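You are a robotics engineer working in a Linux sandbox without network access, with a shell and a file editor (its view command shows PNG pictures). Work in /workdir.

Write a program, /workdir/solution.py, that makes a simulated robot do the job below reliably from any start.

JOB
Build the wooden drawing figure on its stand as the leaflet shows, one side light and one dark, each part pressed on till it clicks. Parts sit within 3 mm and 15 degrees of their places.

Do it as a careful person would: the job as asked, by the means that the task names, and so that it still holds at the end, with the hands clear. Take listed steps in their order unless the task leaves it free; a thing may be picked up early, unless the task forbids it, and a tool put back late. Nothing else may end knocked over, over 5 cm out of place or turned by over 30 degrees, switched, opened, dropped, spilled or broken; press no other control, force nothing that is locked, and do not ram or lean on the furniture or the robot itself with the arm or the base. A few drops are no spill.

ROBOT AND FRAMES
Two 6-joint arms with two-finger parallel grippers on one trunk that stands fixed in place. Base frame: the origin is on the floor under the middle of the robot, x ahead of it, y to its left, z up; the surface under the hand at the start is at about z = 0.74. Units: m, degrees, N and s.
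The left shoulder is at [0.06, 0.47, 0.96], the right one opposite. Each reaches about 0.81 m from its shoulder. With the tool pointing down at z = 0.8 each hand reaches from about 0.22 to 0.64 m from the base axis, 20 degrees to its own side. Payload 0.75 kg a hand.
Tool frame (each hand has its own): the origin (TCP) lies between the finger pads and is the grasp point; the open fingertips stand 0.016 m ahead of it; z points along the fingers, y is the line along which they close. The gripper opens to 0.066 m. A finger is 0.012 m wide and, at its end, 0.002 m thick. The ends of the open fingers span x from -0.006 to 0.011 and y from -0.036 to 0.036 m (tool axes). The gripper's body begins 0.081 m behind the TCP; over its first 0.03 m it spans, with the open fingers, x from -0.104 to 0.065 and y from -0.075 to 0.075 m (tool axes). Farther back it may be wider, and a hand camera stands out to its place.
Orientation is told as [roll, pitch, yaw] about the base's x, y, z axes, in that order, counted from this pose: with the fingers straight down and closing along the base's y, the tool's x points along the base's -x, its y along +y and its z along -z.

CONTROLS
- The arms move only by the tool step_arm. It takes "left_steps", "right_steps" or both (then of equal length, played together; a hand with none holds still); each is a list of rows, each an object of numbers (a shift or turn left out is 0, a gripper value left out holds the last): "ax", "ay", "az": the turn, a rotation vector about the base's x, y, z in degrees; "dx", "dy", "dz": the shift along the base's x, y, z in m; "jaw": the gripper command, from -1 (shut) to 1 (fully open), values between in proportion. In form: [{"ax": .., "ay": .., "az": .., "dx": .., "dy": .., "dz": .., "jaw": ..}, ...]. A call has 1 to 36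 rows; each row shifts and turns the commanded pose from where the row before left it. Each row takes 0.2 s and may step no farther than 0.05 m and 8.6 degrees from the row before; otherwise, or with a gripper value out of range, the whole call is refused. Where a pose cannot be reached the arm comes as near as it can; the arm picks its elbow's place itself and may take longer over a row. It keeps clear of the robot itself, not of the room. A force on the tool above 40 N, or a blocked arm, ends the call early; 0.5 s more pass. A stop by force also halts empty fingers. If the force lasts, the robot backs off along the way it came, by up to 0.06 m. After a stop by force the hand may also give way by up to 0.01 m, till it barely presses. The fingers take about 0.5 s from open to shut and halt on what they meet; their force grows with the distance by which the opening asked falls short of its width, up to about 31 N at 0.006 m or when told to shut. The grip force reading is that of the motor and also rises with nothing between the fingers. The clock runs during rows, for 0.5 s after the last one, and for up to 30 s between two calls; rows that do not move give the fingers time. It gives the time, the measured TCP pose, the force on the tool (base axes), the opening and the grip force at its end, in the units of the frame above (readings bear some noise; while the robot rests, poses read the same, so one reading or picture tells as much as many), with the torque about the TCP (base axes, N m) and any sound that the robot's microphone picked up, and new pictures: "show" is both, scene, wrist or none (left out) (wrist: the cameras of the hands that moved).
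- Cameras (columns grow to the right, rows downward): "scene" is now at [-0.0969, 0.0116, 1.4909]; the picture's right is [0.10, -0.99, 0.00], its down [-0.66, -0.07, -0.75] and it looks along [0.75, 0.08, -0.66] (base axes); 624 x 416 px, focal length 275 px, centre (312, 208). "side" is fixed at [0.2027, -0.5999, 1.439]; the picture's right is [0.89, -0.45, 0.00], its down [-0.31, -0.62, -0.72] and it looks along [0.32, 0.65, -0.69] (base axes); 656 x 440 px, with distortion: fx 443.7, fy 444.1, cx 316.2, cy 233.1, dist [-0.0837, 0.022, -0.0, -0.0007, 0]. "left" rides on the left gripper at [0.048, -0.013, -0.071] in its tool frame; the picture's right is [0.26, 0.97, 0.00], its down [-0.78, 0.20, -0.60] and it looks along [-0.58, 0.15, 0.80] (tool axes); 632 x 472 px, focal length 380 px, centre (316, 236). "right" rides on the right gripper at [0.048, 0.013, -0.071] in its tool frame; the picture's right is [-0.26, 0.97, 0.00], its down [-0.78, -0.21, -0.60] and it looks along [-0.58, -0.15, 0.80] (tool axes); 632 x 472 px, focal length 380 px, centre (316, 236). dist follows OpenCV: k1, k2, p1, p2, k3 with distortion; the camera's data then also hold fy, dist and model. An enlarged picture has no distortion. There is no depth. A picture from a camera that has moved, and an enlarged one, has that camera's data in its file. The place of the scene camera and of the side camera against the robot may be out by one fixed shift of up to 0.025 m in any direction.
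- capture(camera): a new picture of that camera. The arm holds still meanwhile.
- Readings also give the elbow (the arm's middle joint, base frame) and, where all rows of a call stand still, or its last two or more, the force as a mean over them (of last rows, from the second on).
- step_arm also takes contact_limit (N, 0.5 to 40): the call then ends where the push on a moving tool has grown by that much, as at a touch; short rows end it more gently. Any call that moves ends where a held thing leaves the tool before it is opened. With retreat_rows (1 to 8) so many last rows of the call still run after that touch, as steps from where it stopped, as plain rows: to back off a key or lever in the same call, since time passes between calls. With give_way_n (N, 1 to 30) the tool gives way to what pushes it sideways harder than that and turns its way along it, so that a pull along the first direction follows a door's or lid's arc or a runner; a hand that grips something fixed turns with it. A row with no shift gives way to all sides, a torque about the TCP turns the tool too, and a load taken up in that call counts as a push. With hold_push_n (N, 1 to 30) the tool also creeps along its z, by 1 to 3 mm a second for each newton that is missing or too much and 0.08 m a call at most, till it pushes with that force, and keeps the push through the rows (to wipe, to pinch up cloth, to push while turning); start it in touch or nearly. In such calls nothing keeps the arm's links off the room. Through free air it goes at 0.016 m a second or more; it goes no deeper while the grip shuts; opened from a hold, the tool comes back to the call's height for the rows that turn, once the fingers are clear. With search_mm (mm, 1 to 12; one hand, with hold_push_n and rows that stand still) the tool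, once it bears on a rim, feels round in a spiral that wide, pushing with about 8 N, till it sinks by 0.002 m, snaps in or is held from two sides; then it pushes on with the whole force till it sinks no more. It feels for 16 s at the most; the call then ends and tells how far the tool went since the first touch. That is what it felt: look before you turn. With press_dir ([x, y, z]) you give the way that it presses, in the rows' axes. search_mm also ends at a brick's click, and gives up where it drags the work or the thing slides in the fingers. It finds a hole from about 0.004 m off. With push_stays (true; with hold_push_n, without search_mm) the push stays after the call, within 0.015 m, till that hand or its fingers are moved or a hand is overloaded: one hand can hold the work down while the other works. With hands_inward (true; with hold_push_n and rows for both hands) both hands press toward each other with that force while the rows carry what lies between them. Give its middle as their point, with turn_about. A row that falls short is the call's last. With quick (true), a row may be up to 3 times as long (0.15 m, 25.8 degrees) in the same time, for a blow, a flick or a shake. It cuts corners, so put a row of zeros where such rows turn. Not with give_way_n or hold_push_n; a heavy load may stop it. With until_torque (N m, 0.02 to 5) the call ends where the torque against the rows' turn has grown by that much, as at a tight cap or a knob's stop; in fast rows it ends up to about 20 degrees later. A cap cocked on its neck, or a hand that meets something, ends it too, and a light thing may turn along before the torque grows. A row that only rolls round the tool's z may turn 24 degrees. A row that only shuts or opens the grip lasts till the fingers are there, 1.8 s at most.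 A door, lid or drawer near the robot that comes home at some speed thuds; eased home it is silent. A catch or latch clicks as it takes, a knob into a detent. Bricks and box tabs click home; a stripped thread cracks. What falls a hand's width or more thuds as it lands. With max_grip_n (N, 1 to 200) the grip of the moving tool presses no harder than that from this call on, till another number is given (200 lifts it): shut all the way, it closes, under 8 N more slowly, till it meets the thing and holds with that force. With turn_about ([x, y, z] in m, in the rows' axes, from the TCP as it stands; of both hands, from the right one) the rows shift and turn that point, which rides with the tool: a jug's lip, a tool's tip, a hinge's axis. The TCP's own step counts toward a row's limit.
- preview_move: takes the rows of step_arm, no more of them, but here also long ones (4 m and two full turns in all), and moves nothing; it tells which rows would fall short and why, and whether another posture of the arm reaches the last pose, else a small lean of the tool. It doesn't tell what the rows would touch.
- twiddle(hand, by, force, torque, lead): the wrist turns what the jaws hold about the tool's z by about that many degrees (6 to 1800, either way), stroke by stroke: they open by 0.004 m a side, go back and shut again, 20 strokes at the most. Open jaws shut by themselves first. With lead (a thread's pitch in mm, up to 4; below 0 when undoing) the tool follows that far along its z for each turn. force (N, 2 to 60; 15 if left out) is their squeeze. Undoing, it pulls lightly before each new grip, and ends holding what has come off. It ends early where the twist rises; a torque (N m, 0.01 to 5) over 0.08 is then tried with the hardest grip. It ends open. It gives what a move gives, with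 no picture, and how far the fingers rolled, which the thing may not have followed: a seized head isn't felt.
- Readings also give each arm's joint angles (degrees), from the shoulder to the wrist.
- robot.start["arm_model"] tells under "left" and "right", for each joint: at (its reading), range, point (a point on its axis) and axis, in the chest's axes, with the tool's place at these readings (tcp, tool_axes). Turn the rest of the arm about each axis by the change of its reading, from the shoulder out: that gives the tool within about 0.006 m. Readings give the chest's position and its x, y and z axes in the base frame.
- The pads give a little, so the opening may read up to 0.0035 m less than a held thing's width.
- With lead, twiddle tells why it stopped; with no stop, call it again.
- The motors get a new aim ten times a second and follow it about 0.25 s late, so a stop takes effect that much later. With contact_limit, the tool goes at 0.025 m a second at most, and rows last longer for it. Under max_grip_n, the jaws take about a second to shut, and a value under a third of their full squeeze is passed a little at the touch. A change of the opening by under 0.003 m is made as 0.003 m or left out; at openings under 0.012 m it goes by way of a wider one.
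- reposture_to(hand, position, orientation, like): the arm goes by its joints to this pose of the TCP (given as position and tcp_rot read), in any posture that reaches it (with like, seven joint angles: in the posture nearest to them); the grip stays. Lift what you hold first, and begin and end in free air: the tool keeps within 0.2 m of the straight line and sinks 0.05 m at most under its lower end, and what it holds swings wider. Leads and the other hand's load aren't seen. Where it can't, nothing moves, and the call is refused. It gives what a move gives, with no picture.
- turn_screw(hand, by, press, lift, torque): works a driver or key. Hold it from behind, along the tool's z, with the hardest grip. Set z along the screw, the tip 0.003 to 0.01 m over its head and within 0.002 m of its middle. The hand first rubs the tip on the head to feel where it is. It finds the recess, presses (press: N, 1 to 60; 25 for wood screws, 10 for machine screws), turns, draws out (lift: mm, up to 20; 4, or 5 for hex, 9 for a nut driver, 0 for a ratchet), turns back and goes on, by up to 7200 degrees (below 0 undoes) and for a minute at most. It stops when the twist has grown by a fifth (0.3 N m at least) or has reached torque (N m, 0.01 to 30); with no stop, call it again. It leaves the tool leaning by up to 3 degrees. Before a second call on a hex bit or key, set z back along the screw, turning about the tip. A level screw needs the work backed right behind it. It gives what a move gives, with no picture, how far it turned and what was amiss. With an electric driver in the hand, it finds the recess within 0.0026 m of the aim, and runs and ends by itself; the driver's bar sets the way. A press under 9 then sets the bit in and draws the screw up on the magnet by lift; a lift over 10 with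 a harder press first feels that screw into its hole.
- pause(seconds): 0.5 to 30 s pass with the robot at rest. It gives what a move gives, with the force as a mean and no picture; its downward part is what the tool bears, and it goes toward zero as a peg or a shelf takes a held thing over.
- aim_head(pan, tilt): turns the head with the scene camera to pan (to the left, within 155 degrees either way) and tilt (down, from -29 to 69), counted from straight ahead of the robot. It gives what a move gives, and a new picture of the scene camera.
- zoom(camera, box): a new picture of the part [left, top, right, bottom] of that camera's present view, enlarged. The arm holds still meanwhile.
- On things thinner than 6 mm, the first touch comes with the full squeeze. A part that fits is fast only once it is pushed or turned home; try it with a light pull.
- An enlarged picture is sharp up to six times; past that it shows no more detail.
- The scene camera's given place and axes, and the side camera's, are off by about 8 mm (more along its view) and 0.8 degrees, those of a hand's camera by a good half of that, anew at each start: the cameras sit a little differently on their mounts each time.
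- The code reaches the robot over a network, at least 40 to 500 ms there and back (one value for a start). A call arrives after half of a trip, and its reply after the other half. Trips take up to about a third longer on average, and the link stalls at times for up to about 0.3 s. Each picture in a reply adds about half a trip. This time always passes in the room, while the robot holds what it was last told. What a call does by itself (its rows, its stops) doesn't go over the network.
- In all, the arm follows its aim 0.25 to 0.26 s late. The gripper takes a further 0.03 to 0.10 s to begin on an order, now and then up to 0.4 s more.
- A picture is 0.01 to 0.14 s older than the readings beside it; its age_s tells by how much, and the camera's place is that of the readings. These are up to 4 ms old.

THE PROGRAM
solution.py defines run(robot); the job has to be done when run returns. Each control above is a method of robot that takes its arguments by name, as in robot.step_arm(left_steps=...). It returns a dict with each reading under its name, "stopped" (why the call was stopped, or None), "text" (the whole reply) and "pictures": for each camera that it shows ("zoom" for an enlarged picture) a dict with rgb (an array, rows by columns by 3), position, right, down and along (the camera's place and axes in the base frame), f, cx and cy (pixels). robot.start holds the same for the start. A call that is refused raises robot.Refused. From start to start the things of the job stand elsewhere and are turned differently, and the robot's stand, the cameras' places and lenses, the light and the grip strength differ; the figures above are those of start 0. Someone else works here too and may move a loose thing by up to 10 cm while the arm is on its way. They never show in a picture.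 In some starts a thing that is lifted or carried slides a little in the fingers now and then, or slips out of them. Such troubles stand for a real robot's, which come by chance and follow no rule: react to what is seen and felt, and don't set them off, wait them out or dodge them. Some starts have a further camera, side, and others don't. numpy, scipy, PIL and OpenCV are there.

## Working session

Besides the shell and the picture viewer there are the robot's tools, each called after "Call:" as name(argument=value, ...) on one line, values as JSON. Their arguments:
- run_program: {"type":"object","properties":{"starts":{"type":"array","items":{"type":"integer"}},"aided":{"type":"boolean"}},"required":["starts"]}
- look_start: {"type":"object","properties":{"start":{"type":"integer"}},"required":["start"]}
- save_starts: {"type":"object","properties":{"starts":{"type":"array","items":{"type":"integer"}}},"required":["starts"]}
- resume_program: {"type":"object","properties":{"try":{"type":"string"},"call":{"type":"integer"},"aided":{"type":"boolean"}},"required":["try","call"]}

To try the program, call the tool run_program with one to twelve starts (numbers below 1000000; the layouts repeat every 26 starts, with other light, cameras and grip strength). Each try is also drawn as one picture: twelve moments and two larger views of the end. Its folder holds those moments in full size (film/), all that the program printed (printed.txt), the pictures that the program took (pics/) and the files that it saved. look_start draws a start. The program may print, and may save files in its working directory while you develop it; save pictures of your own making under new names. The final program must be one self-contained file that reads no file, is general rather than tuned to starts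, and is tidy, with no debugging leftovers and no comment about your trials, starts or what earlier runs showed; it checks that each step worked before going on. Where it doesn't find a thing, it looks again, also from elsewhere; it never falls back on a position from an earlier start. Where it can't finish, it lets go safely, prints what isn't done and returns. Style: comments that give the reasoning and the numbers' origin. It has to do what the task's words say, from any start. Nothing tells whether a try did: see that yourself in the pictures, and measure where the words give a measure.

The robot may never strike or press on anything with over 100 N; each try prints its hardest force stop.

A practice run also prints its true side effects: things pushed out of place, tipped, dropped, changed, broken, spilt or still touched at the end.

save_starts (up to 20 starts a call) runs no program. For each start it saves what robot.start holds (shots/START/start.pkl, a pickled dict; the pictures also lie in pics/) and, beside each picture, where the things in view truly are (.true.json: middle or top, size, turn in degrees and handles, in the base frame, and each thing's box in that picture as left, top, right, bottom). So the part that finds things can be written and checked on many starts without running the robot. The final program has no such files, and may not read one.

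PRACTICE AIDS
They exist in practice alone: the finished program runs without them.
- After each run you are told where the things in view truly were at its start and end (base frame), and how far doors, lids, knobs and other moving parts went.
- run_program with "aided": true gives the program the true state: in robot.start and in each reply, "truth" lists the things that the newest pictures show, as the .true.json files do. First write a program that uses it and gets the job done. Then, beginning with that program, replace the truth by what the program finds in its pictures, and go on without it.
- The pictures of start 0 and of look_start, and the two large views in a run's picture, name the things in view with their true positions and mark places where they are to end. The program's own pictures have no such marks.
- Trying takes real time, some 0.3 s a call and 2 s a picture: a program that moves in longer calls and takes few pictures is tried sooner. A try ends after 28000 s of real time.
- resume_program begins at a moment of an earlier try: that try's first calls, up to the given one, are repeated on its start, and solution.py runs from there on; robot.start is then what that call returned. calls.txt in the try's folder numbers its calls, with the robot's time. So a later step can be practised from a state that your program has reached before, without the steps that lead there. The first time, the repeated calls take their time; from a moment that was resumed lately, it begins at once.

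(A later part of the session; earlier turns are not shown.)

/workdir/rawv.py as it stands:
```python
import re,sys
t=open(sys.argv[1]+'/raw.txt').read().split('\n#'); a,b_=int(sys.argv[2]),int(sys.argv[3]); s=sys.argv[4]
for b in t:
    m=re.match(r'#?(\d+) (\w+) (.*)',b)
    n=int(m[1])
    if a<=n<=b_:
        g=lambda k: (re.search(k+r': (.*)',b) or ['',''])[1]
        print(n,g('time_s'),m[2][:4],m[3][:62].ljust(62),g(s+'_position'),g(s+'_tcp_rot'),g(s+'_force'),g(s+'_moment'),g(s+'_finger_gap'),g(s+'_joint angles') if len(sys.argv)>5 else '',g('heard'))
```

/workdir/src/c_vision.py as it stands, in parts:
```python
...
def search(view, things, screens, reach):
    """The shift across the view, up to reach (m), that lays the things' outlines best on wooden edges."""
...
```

View /workdir/v/a.png

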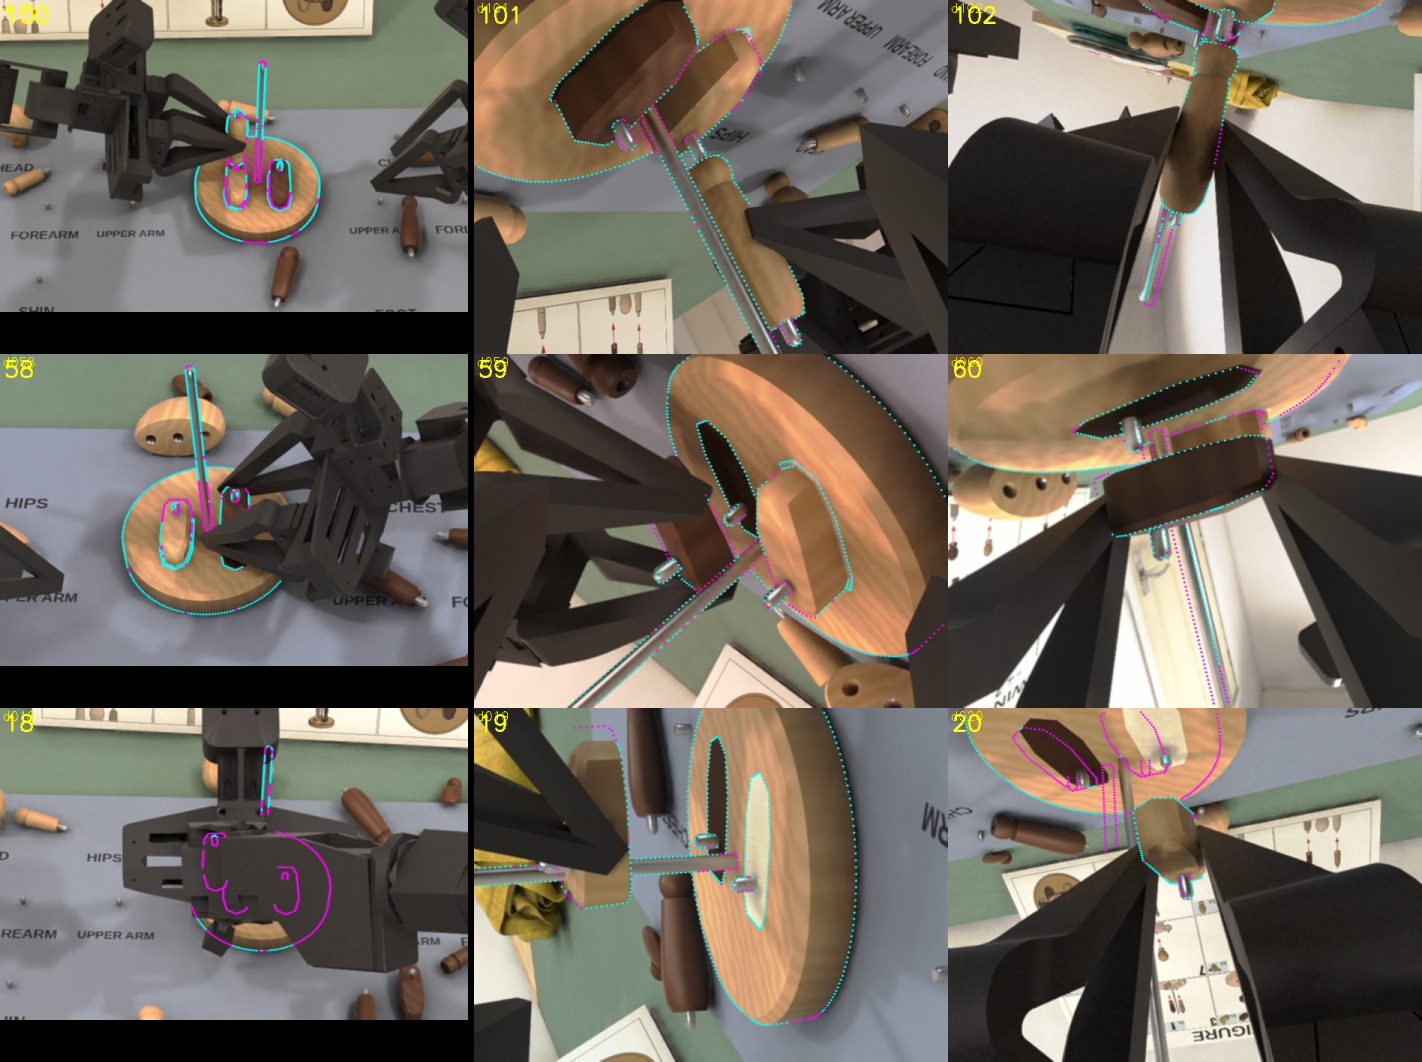

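```bash
cd /workdir && grep -n "^#21[789]\|^#22[01]" runs/027_start9/raw.txt | cut -c1-200; python3 rawv.py runs/027_start9 214 224 left j | grep -v "zoom\|capt" | cut -c1-250; cat > solution.py <<'EOF'
import numpy as np, re
def run(robot):
    raw=open('/workdir/runs/027_start9/raw.txt').read()
    box=eval(re.search(r"#218 zoom (.*)",raw)[1])['box']
    c=np.array([box[0]+box[2],box[1]+box[3]])/2; b=[c[0]-52,c[1]-39-10,c[0]+52,c[1]+39-10]
    def tell(tag, r):
        z = robot.zoom(camera="right", box=[float(x) for x in b])
        t = [(t['centre'],t['yaw'],t['tilt']) for t in z['truth'] if t['name'] in ('light foot','light shin','weighted figure stand')]
        print(tag, r.get('left_position'), r.get('left_force'), r.get('heard'), t)
    tell('start', robot.start)
    for k in range(5):
        tell(k, robot.step_arm(left_steps=[dict(dx=-.002, dy=.0017, dz=-.006), {}]))
    tell('open', robot.step_arm(left_steps=[{'jaw': -0.3}]))
EOF
```

```text
3078:#217 zoom {'camera': 'scene', 'box': [265.1453300250846, 173.64868634497407, 369.1453300250846, 242.98201967830738]} 
3080:#218 zoom {'camera': 'right', 'box': [203.47338854856235, 68.57565599878518, 450.26742412171177, 252.89018889518792]} 
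3082:#219 capture {'camera': 'left'} 
3084:#220 step_arm {'left_steps': ('2 rows', [0.0005, -0.0007, -0.0051], None)} 
3106:#221 step_arm {'left_steps': ('2 rows', [-0.0023, -0.0019, -0.0058], None)} 
214 283.9 step {'left_steps': ('3 rows', [0.0002, 0.0011, 0.0218], None)}     [0.4515, -0.0071, 0.8328] [-3.6, -68.9, -84.7] [8.2, -7.7, -7.5] [0.03, -0.1, 0.15] 0.0149 [36.9, 49.2, 0.0, 84.3, 100.6, 48.0, -128.7] 
215 285.1 step {'left_steps': ('3 rows', [-0.0026, -0.0059, -0.016], None)}   [0.451, -0.0082, 0.8287] [-3.0, -69.1, -85.0] [-7.4, 6.4, 5.8] [-0.04, 0.09, -0.11] 0.0149 [37.1, 49.8, 0.0, 84.2, 101.7, 48.0, -130.0] 
216 286.1 step {'left_steps': ('2 rows', [0.005, 0.004, -0.0055], None)}      [0.4521, -0.009, 0.8228] [-3.2, -68.9, -85.0] [-9.8, 4.8, 5.0] [0.05, -0.02, 0.14] 0.0149 [37.1, 50.8, 0.0, 83.4, 101.5, 48.1, -130.0] 
220 288.1 step {'left_steps': ('2 rows', [0.0005, -0.0007, -0.0051], None)}   [0.4527, -0.0095, 0.818] [-3.5, -69.0, -84.9] [-9.3, 6.9, 7.4] [0.14, 0.11, 0.08] 0.0149 [37.0, 51.6, 0.0, 82.8, 101.6, 48.4, -130.2] 
221 289.1 step {'left_steps': ('2 rows', [-0.0023, -0.0019, -0.0058], None)}  [0.4533, -0.0109, 0.8183] [-3.2, -69.7, -85.1] [-7.6, 6.2, 9.0] [0.11, 0.16, 0.01] 0.0149 [37.1, 52.0, 0.0, 82.6, 102.7, 48.6, -131.1] 
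222 290.4 step {'left_steps': ('4 rows', [0.0005, 0.0041, 0.0298], None)}     [0.4508, -0.0088, 0.8291] [-3.0, -69.3, -85.2] [8.7, -7.0, -7.4] [-0.11, -0.03, -0.02] 0.0149 [37.1, 49.8, 0.0, 84.1, 101.7, 48.1, -130.0] 
223 291.6 step {'left_steps': ('3 rows', [0.0018, -0.001, -0.0147], None)}    [0.4519, -0.0086, 0.8253] [-3.7, -68.9, -84.3] [-8.0, 6.0, 5.5] [0.01, 0.02, -0.05] 0.0149 [37.1, 50.3, 0.0, 83.8, 101.6, 47.9, -129.7] 
224 292.6 step {'left_steps': ('2 rows', [-0.0006, -0.0006, -0.0029], None)}  [0.453, -0.0094, 0.8235] [-3.1, -69.1, -84.7] [-8.8, 6.1, 4.3] [-0.06, 0.01, 0.0] 0.0149 [37.1, 50.7, 0.0, 83.4, 101.9, 47.9, -130.1] 
```

Call:
resume_program(try="027_start9", call=221, aided=true)

```text
start 9: the program ran to its end; ended at 296 s after 13 calls; force stops 0; side effects: figure light foot is still touched; picture: runs/028_start9/film.png
truly, at the start (base frame, m): weighted figure stand middle [0.462, -0.03, 0.83], turned -90.0 degrees; light foot middle [0.285, 0.026, 0.749], turned 89.0 degrees; light shin middle [0.411, 0.124, 0.757], turned 6.0 degrees; light thigh middle [0.275, 0.228, 0.75], turned -178.0 degrees; dark foot middle [0.358, -0.121, 0.758], turned -168.0 degrees; dark shin middle [0.417, -0.161, 0.757], turned -87.0 degrees; dark thigh middle [0.501, -0.19, 0.759], turned -164.0 degrees; hips middle [0.473, 0.3, 0.755], turned 169.0 degrees; chest middle [0.459, -0.365, 0.755], turned -32.0 degrees; head middle [0.527, 0.19, 0.772], turned -90.0 degrees; light upper arm middle [0.555, -0.025, 0.757], turned -25.0 degrees; light forearm middle [0.478, 0.175, 0.755], turned 28.0 degrees; light hand middle [0.559, 0.232, 0.755], turned 118.0 degrees; dark upper arm middle [0.366, -0.049, 0.757], turned 86.0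 degrees; dark forearm middle [0.386, -0.232, 0.755], turned 3.0 degrees; dark hand middle [0.302, -0.053, 0.746], turned 36.0 degrees
truly, at the end (base frame, m): weighted figure stand middle [0.462, -0.031, 0.83], turned -92.0 degrees; light foot middle [0.453, -0.013, 0.781], turned -88.0 degrees; light shin middle [0.463, -0.012, 0.817], turned 79.0 degrees; light thigh middle [0.275, 0.228, 0.75], turned -178.0 degrees; dark foot middle [0.452, -0.049, 0.781], turned -95.0 degrees; dark shin middle [0.417, -0.161, 0.757], turned -87.0 degrees; dark thigh middle [0.501, -0.19, 0.759], turned -164.0 degrees; hips middle [0.473, 0.3, 0.755], turned 169.0 degrees; chest middle [0.459, -0.365, 0.755], turned -32.0 degrees; head middle [0.527, 0.19, 0.772], turned -90.0 degrees; light upper arm middle [0.555, -0.026, 0.757], turned -25.0 degrees; light forearm middle [0.479, 0.175, 0.755], turned 28.0 degrees; light hand middle [0.559, 0.232, 0.755], turned 118.0 degrees; dark upper arm middle [0.367, -0.049, 0.757], turned 86.0 degrees; dark forearm middle [0.386, -0.232, 0.755], turned 3.0 degrees; dark hand middle [0.302, -0.053, 0.746], turned 36.0 degrees
start [0.4533, -0.0112, 0.8182] [-7.5, 6.5, 8.8] None [([0.462, -0.031, 0.83], -92.0, 0), ([0.453, -0.013, 0.781], -88.0, 0), ([0.465, -0.014, 0.823], 78.0, 4)]
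0 [0.4523, -0.0113, 0.8121] [-2.7, 2.0, 6.9] snap [([0.462, -0.031, 0.83], -92.0, 0), ([0.453, -0.013, 0.781], -88.0, 0), ([0.464, -0.014, 0.817], 78.0, 4)]
1 [0.4523, -0.0115, 0.8119] [-0.3, 1.1, 8.8] None [([0.462, -0.031, 0.83], -92.0, 0), ([0.453, -0.013, 0.781], -88.0, 0), ([0.464, -0.014, 0.817], 79.0, 4)]
2 [0.4521, -0.0115, 0.8118] [0.4, 0.1, 10.9] None [([0.462, -0.031, 0.83], -92.0, 0), ([0.453, -0.013, 0.781], -88.0, 0), ([0.464, -0.014, 0.817], 79.0, 4)]
3 [0.452, -0.0117, 0.8116] [0.0, 2.0, 14.3] None [([0.462, -0.031, 0.83], -92.0, 0), ([0.453, -0.013, 0.781], -88.0, 0), ([0.464, -0.014, 0.817], 79.0, 4)]
4 [0.4516, -0.0116, 0.8115] [1.7, -0.1, 13.9] None [([0.462, -0.031, 0.83], -92.0, 0), ([0.453, -0.013, 0.781], -88.0, 0), ([0.464, -0.014, 0.817], 79.0, 4)]
open [0.4468, -0.0063, 0.7917] [1.6, -1.5, 5.6] None [([0.462, -0.031, 0.83], -92.0, 0), ([0.453, -0.013, 0.781], -88.0, 0), ([0.463, -0.012, 0.817], 79.0, 0)]
```

```bash
cd /workdir && ls && wc -l src/*.py
```

```text
a2.py
a4.py
a5.py
a6.py
ba.pkl
build.sh
dev.py
e1.py
e10.py
e2.py
e3.py
e4.py
e5.py
e6.py
e7.py
e8.py
e9.py
fingerfit.py
fingerfit2.py
fits.pkl
kin.py
mkstates.py
mont.py
pics
plot.py
rawv.py
runs
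shapeba.py
shapefit.py
shapes0.py
shots
solution.py
src
st.py
start0
states
t1.py
t2.py
t3.py
t4.py
t_survey.py
v
    94 src/a_geo.py
   149 src/b_shapes.py
   271 src/c_vision.py
   209 src/d_arm.py
   279 src/e_survey.py
   402 src/f_plan.py
   276 src/g_cell.py
   104 src/h_job.py
   260 src/i_work.py
    59 src/z_debug.py
  2103 total
```

```bash
cd /workdir && cat src/a_geo.py src/b_shapes.py
```

```text
import collections
import functools
import itertools

import cv2
import numpy as np
from scipy.sparse.csgraph import dijkstra
from scipy.spatial import ConvexHull, KDTree
from scipy.spatial.transform import Rotation

MM = 1e-3
DEG = np.pi / 180
UP = np.array([0.0, 0.0, 1.0])


# ---------------------------------------------------------------------------
# Poses (4 x 4 matrices)
# ---------------------------------------------------------------------------

def unit(v):
    v = np.asarray(v, float)
    return v / (np.linalg.norm(v, axis=-1, keepdims=True) + 1e-12)


def pose(rot=None, at=(0, 0, 0)):
    out = np.eye(4)
    if rot is not None:
        out[:3, :3] = rot
    out[:3, 3] = at
    return out


def shift(x=0.0, y=0.0, z=0.0):
    return pose(None, (x, y, z))


def turn(vector, about=(0, 0, 0)):
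    """The turn by a rotation vector about a point."""
    rot = cv2.Rodrigues(np.array(vector, float))[0]
    return pose(rot, about - rot @ np.asarray(about, float))


def rx(angle):
    return turn((angle, 0, 0))


def ry(angle):
    return turn((0, angle, 0))


def rz(angle):
    return turn((0, 0, angle))


def rotvec(T):
    return Rotation.from_matrix(T[:3, :3]).as_rotvec()


def inv(T):
    return np.linalg.inv(T)


def apply(T, points):
    return np.asarray(points, float) @ T[:3, :3].T + T[:3, 3]


def frame(z, x, at=(0, 0, 0)):
    """The pose with this z axis whose x axis is nearest to x."""
    z = unit(z)
    x = unit(np.asarray(x, float) - z * (z @ x))
    return pose(np.column_stack([x, np.cross(z, x), z]), at)


def swing(a, b):
    """The rotation vector of the shortest turn from direction a to b."""
    axis = np.cross(unit(a), unit(b))
    return unit(axis) * np.arctan2(np.linalg.norm(axis), unit(a) @ unit(b))


def angle(a, b):
    return np.linalg.norm(swing(a, b))


def gap(A, B):
    """Distance and angle between two poses."""
    return np.linalg.norm(A[:3, 3] - B[:3, 3]), np.linalg.norm(rotvec(inv(A) @ B))


def blend(A, B, share):
    """The pose that share of the straight way from A to B."""
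    rot = turn(rotvec(B @ inv(A)) * share)[:3, :3] @ A[:3, :3]
    return pose(rot, A[:3, 3] + share * (B[:3, 3] - A[:3, 3]))


# ---------------------------------------------------------------------------
# Shapes
# ---------------------------------------------------------------------------
# Sizes are in mm, measured from the outlines in close-up pictures. A part's frame has its origin
# at the mouth of its hole and z up along the figure; x runs from the light side to the dark one,
# and the toes point along -y. Turned pieces are given as (height, radius).

PROFILES = {
    "pin": [(0, 2.0), (6.6, 2.0), (8, 1.0)],
    "shin ball": [(0, 5.8), (2, 6.9), (4.5, 7.1), (6.8, 6.75), (9.5, 5.2)],
    "shin": [(9.7, 5.9), (10.6, 6.2), (29, 8.0), (41.4, 8.9), (51.4, 8.3), (56, 6.4)],
    "thigh ball": [(0, 6.6), (2.3, 8), (5.5, 8.4), (8.1, 7.9), (11.2, 6.1)],
    "thigh": [(10.9, 6.3), (11.9, 7.9), (32.2, 10.1), (46, 11.1), (57, 10.5), (62, 8.2)],
    "upper arm ball": [(0, 6.5), (2.6, 8), (5.5, 8.3), (8, 7.9), (10.7, 6.4)],
    "upper arm": [(11, 6.9), (12, 9.1), (44.5, 7.2), (48, 5.8)],
    "forearm ball": [(0, 5.4), (2, 6.5), (4.2, 6.8), (6.5, 6.4), (8.7, 5.1)],
    "forearm": [(8.8, 5.3), (9.8, 6.5), (33, 5.65), (36, 4.4)],
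    "hand ball": [(0, 5.4), (2, 6.5), (4.2, 6.8), (6.5, 6.4), (9.6, 5), (12.8, 3.9)],
    "hand": [(10, 6.5), (16, 9.1), (24, 9.45), (31.9, 7.5), (36, 3.4)],
    "hips": [(0, 29.2), (3.2, 31), (11.9, 31), (24, 27), (32.3, 19.7)],
    "chest ball": [(0, 10), (4, 12.3), (7.8, 13), (12.5, 12.3), (16, 9.7)],
    "chest": [(15, 17.3), (18.2, 21), (41, 26.7), (55, 28.6), (63, 25.8)],
    "shoulder": [(42.5, 3.6), (45, 7.7), (47.2, 9.5), (52.8, 11.2), (58, 10.4), (59.5, 8)],
    "head ball": [(0, 5.8), (2.2, 7.1), (4.9, 7.6), (7.4, 7.3), (10, 5.7)],
    "head": [(8.6, 6.1), (15.2, 10.1), (19, 12.3), (28, 14.55), (35.7, 14), (42.6, 10.3), (46, 4)],
    "stand": [(0, 55), (14.7, 55), (18, 51.7)],
    "rod": [(18, 2.5), (160, 2.5), (162, 1.6)],
}
# Depth over width of the pieces that are oval.
OVAL = {"hand": 0.51, "hips": 0.54, "chest": 0.57}
# Corners (half width, y, height) of a foot and of its print on the stand.
FOOT = [(5.1, 11.8, 0), (7.7, 6.6, 0), (8.4, -17.6, 0), (5.7, -28.4, 0), (0.6, -31.3, 0),
        (5.6, 12, 0.9), (8.4, 6.7, 1), (9.05, -18, 1), (6.2, -29, 1), (0.7, -32, 1),
        (5.6, 12, 14), (8.4, 6.7, 13.9), (9.05, -18, 11.8), (6.2, -29, 9.6), (0.7, -32, 9.1),
        (4.35, 9.7, 16), (6.7, 5.4, 16), (7.1, -17.5, 14.1), (3.75, -29.2, 11.7)]
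PRINT = [(6.5, 13, 18.1), (9.5, 6.3, 18.1), (10.3, -18.2, 18.1), (7.3, -30, 18.1), (0.4, -33.5, 18.1)]
LEGS, SHOULDERS, PIN = 19.0, 37.5, 8.0
# The board that the kit lies on: its size, and its parking pins as (across, along) from its middle.
BOARD = (250, 600, 9)
BOARD_PINS = ([(9, s * v) for s in (-1, 1) for v in (110, 185, 255)]
              + [(-70, s * v) for s in (-1, 1) for v in (185, 255)] + [(86, -135), (86, 221)])
TABLE = 0.74
FLOOR = TABLE + BOARD[2] * MM


class Piece:
    """A convex piece: its corners, its faces' planes, and what it looks like."""

    def __init__(self, corners, stuff):
        self.points, self.stuff = np.asarray(corners, float) * MM, stuff
        planes = ConvexHull(self.points, qhull_options="QJ").equations
        self.planes = planes[np.unique(planes.round(3), axis=0, return_index=True)[1]]

    def outside(self, points):
        """How far points lie outside, at least (below 0: inside)."""
        return (points @ self.planes[:, :3].T + self.planes[:, 3]).max(-1)


def turned(name, stuff, x=0.0, z=0.0):
    height, radius = np.array(PROFILES[name], float).T[..., None]
    around = np.linspace(0, 2 * np.pi, int(np.clip(radius.max() * 4, 12, 56)) // 4 * 4, endpoint=False)
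    rings = [x + radius * np.cos(around), radius * OVAL.get(name, 1) * np.sin(around), z + height + 0 * around]
    return Piece(np.stack(rings, -1).reshape(-1, 3), stuff)


def mirrored(corners, stuff, x=0.0):
    return Piece(np.vstack([corners, np.multiply(corners, (-1, 1, 1))]) + (x, 0, 0), stuff)


def box(xs, ys, zs, stuff="black"):
    return Piece(list(itertools.product(xs, ys, zs)), stuff)


def kind_of(name):
    return name.replace("light ", "").replace("dark ", "")


def height_of(name):
    """Where a part's pin begins (mm)."""
    return 16 if "foot" in name else PROFILES[kind_of(name)][-1][0]


def pieces_of(name):
    kind, wood, top = kind_of(name), "dark" if "dark" in name else "light", height_of(name)
    if kind == "stand":
        return [turned("stand", wood), turned("rod", "metal"),
                mirrored(PRINT, "cream", -LEGS), turned("pin", "metal", -LEGS, top),
                mirrored(PRINT, "dark", LEGS), turned("pin", "metal", LEGS, top)]
    out = [mirrored(FOOT, wood)] if kind == "foot" else [turned(k, wood) for k in (kind, kind + " ball") if k in PROFILES]
    if kind not in ("hand", "head"):
        out.append(turned("pin", "metal", 0, top))
    if kind == "chest":
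        for x, stuff in ((-SHOULDERS, "light"), (SHOULDERS, "dark")):
            out += [turned("shoulder", stuff, x), turned("pin", "metal", x, height_of("shoulder"))]
    return out


class Thing:
    """Rigid pieces with a pose."""

    def __init__(self, name, T, pieces=None):
        self.name, self.T = name, T
        self.pieces = pieces or SHAPES[name]
        self.points = np.vstack([piece.points for piece in self.pieces])
        solid = np.vstack([piece.points for piece in self.pieces if piece.stuff != "metal"])
        self.middle = (solid.min(0) + solid.max(0)) / 2
        self.score, self.seen, self.merit = 0.0, 0, 0.0

    @property
    def centre(self):
        return apply(self.T, self.middle)


def both(*kinds):
    return [shade + kind for kind in kinds for shade in ("light ", "dark ")]


# The leaflet's order.
ORDER = ["stand"] + both("foot", "shin", "thigh") + ["hips", "chest", "head"] + both("upper arm", "forearm", "hand")
SHAPES = {name: pieces_of(name) for name in ORDER}


def seat_of(name):
    """A part's place in the stand's frame."""
    kind = kind_of(name)
    stack = ["stand", "foot", "shin", "thigh", "hips"]
    arm = ["shoulder", "upper arm", "forearm", "hand"]
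    stack += arm if kind in arm else ["chest", "head"]
    x = (SHOULDERS if kind in arm else LEGS) * (("dark" in name) - ("light" in name))
    return shift(x * MM, 0, sum(height_of(k) for k in stack[:stack.index(kind)]) * MM)


# A finger's edges, as (z, half width, distance beyond half the opening). Its middle lies at x = 2.4.
FINGER = [(16, 4.6, 0.1), (16, 5.7, 0.9), (-14, 14.5, 2.7), (-14, 11.6, 14.7), (-60, 30, 7), (-60, 28, 36)]
PADS = 2.4
# The rest of a hand, from its outline (x, z) and half width: rail, camera, bracket opposite the camera, wrist.
HAND_BODY = [Piece([(x, side * half, z) for x, z in outline for side in (-1, 1)], "black") for outline, half in (
    ([(-38, -81), (30, -81), (30, -112), (-38, -112)], 75),
    ([(65, -83), (57, -70), (40, -79), (25, -88), (48, -93)], 24),
    ([(-106, -92), (-117, -116), (-74, -141), (-36, -138), (-36, -110)], 25),
    ([(-36, -112), (36, -112), (36, -235), (-36, -235)], 36))]


@functools.cache
def fingers(opening, edges=6):
    return [Piece([(PADS + s * half, side * (opening / MM / 2 + y), z) for z, half, y in FINGER[:edges] for s in (-1, 1)],
                  "black") for side in (-1, 1)]
```

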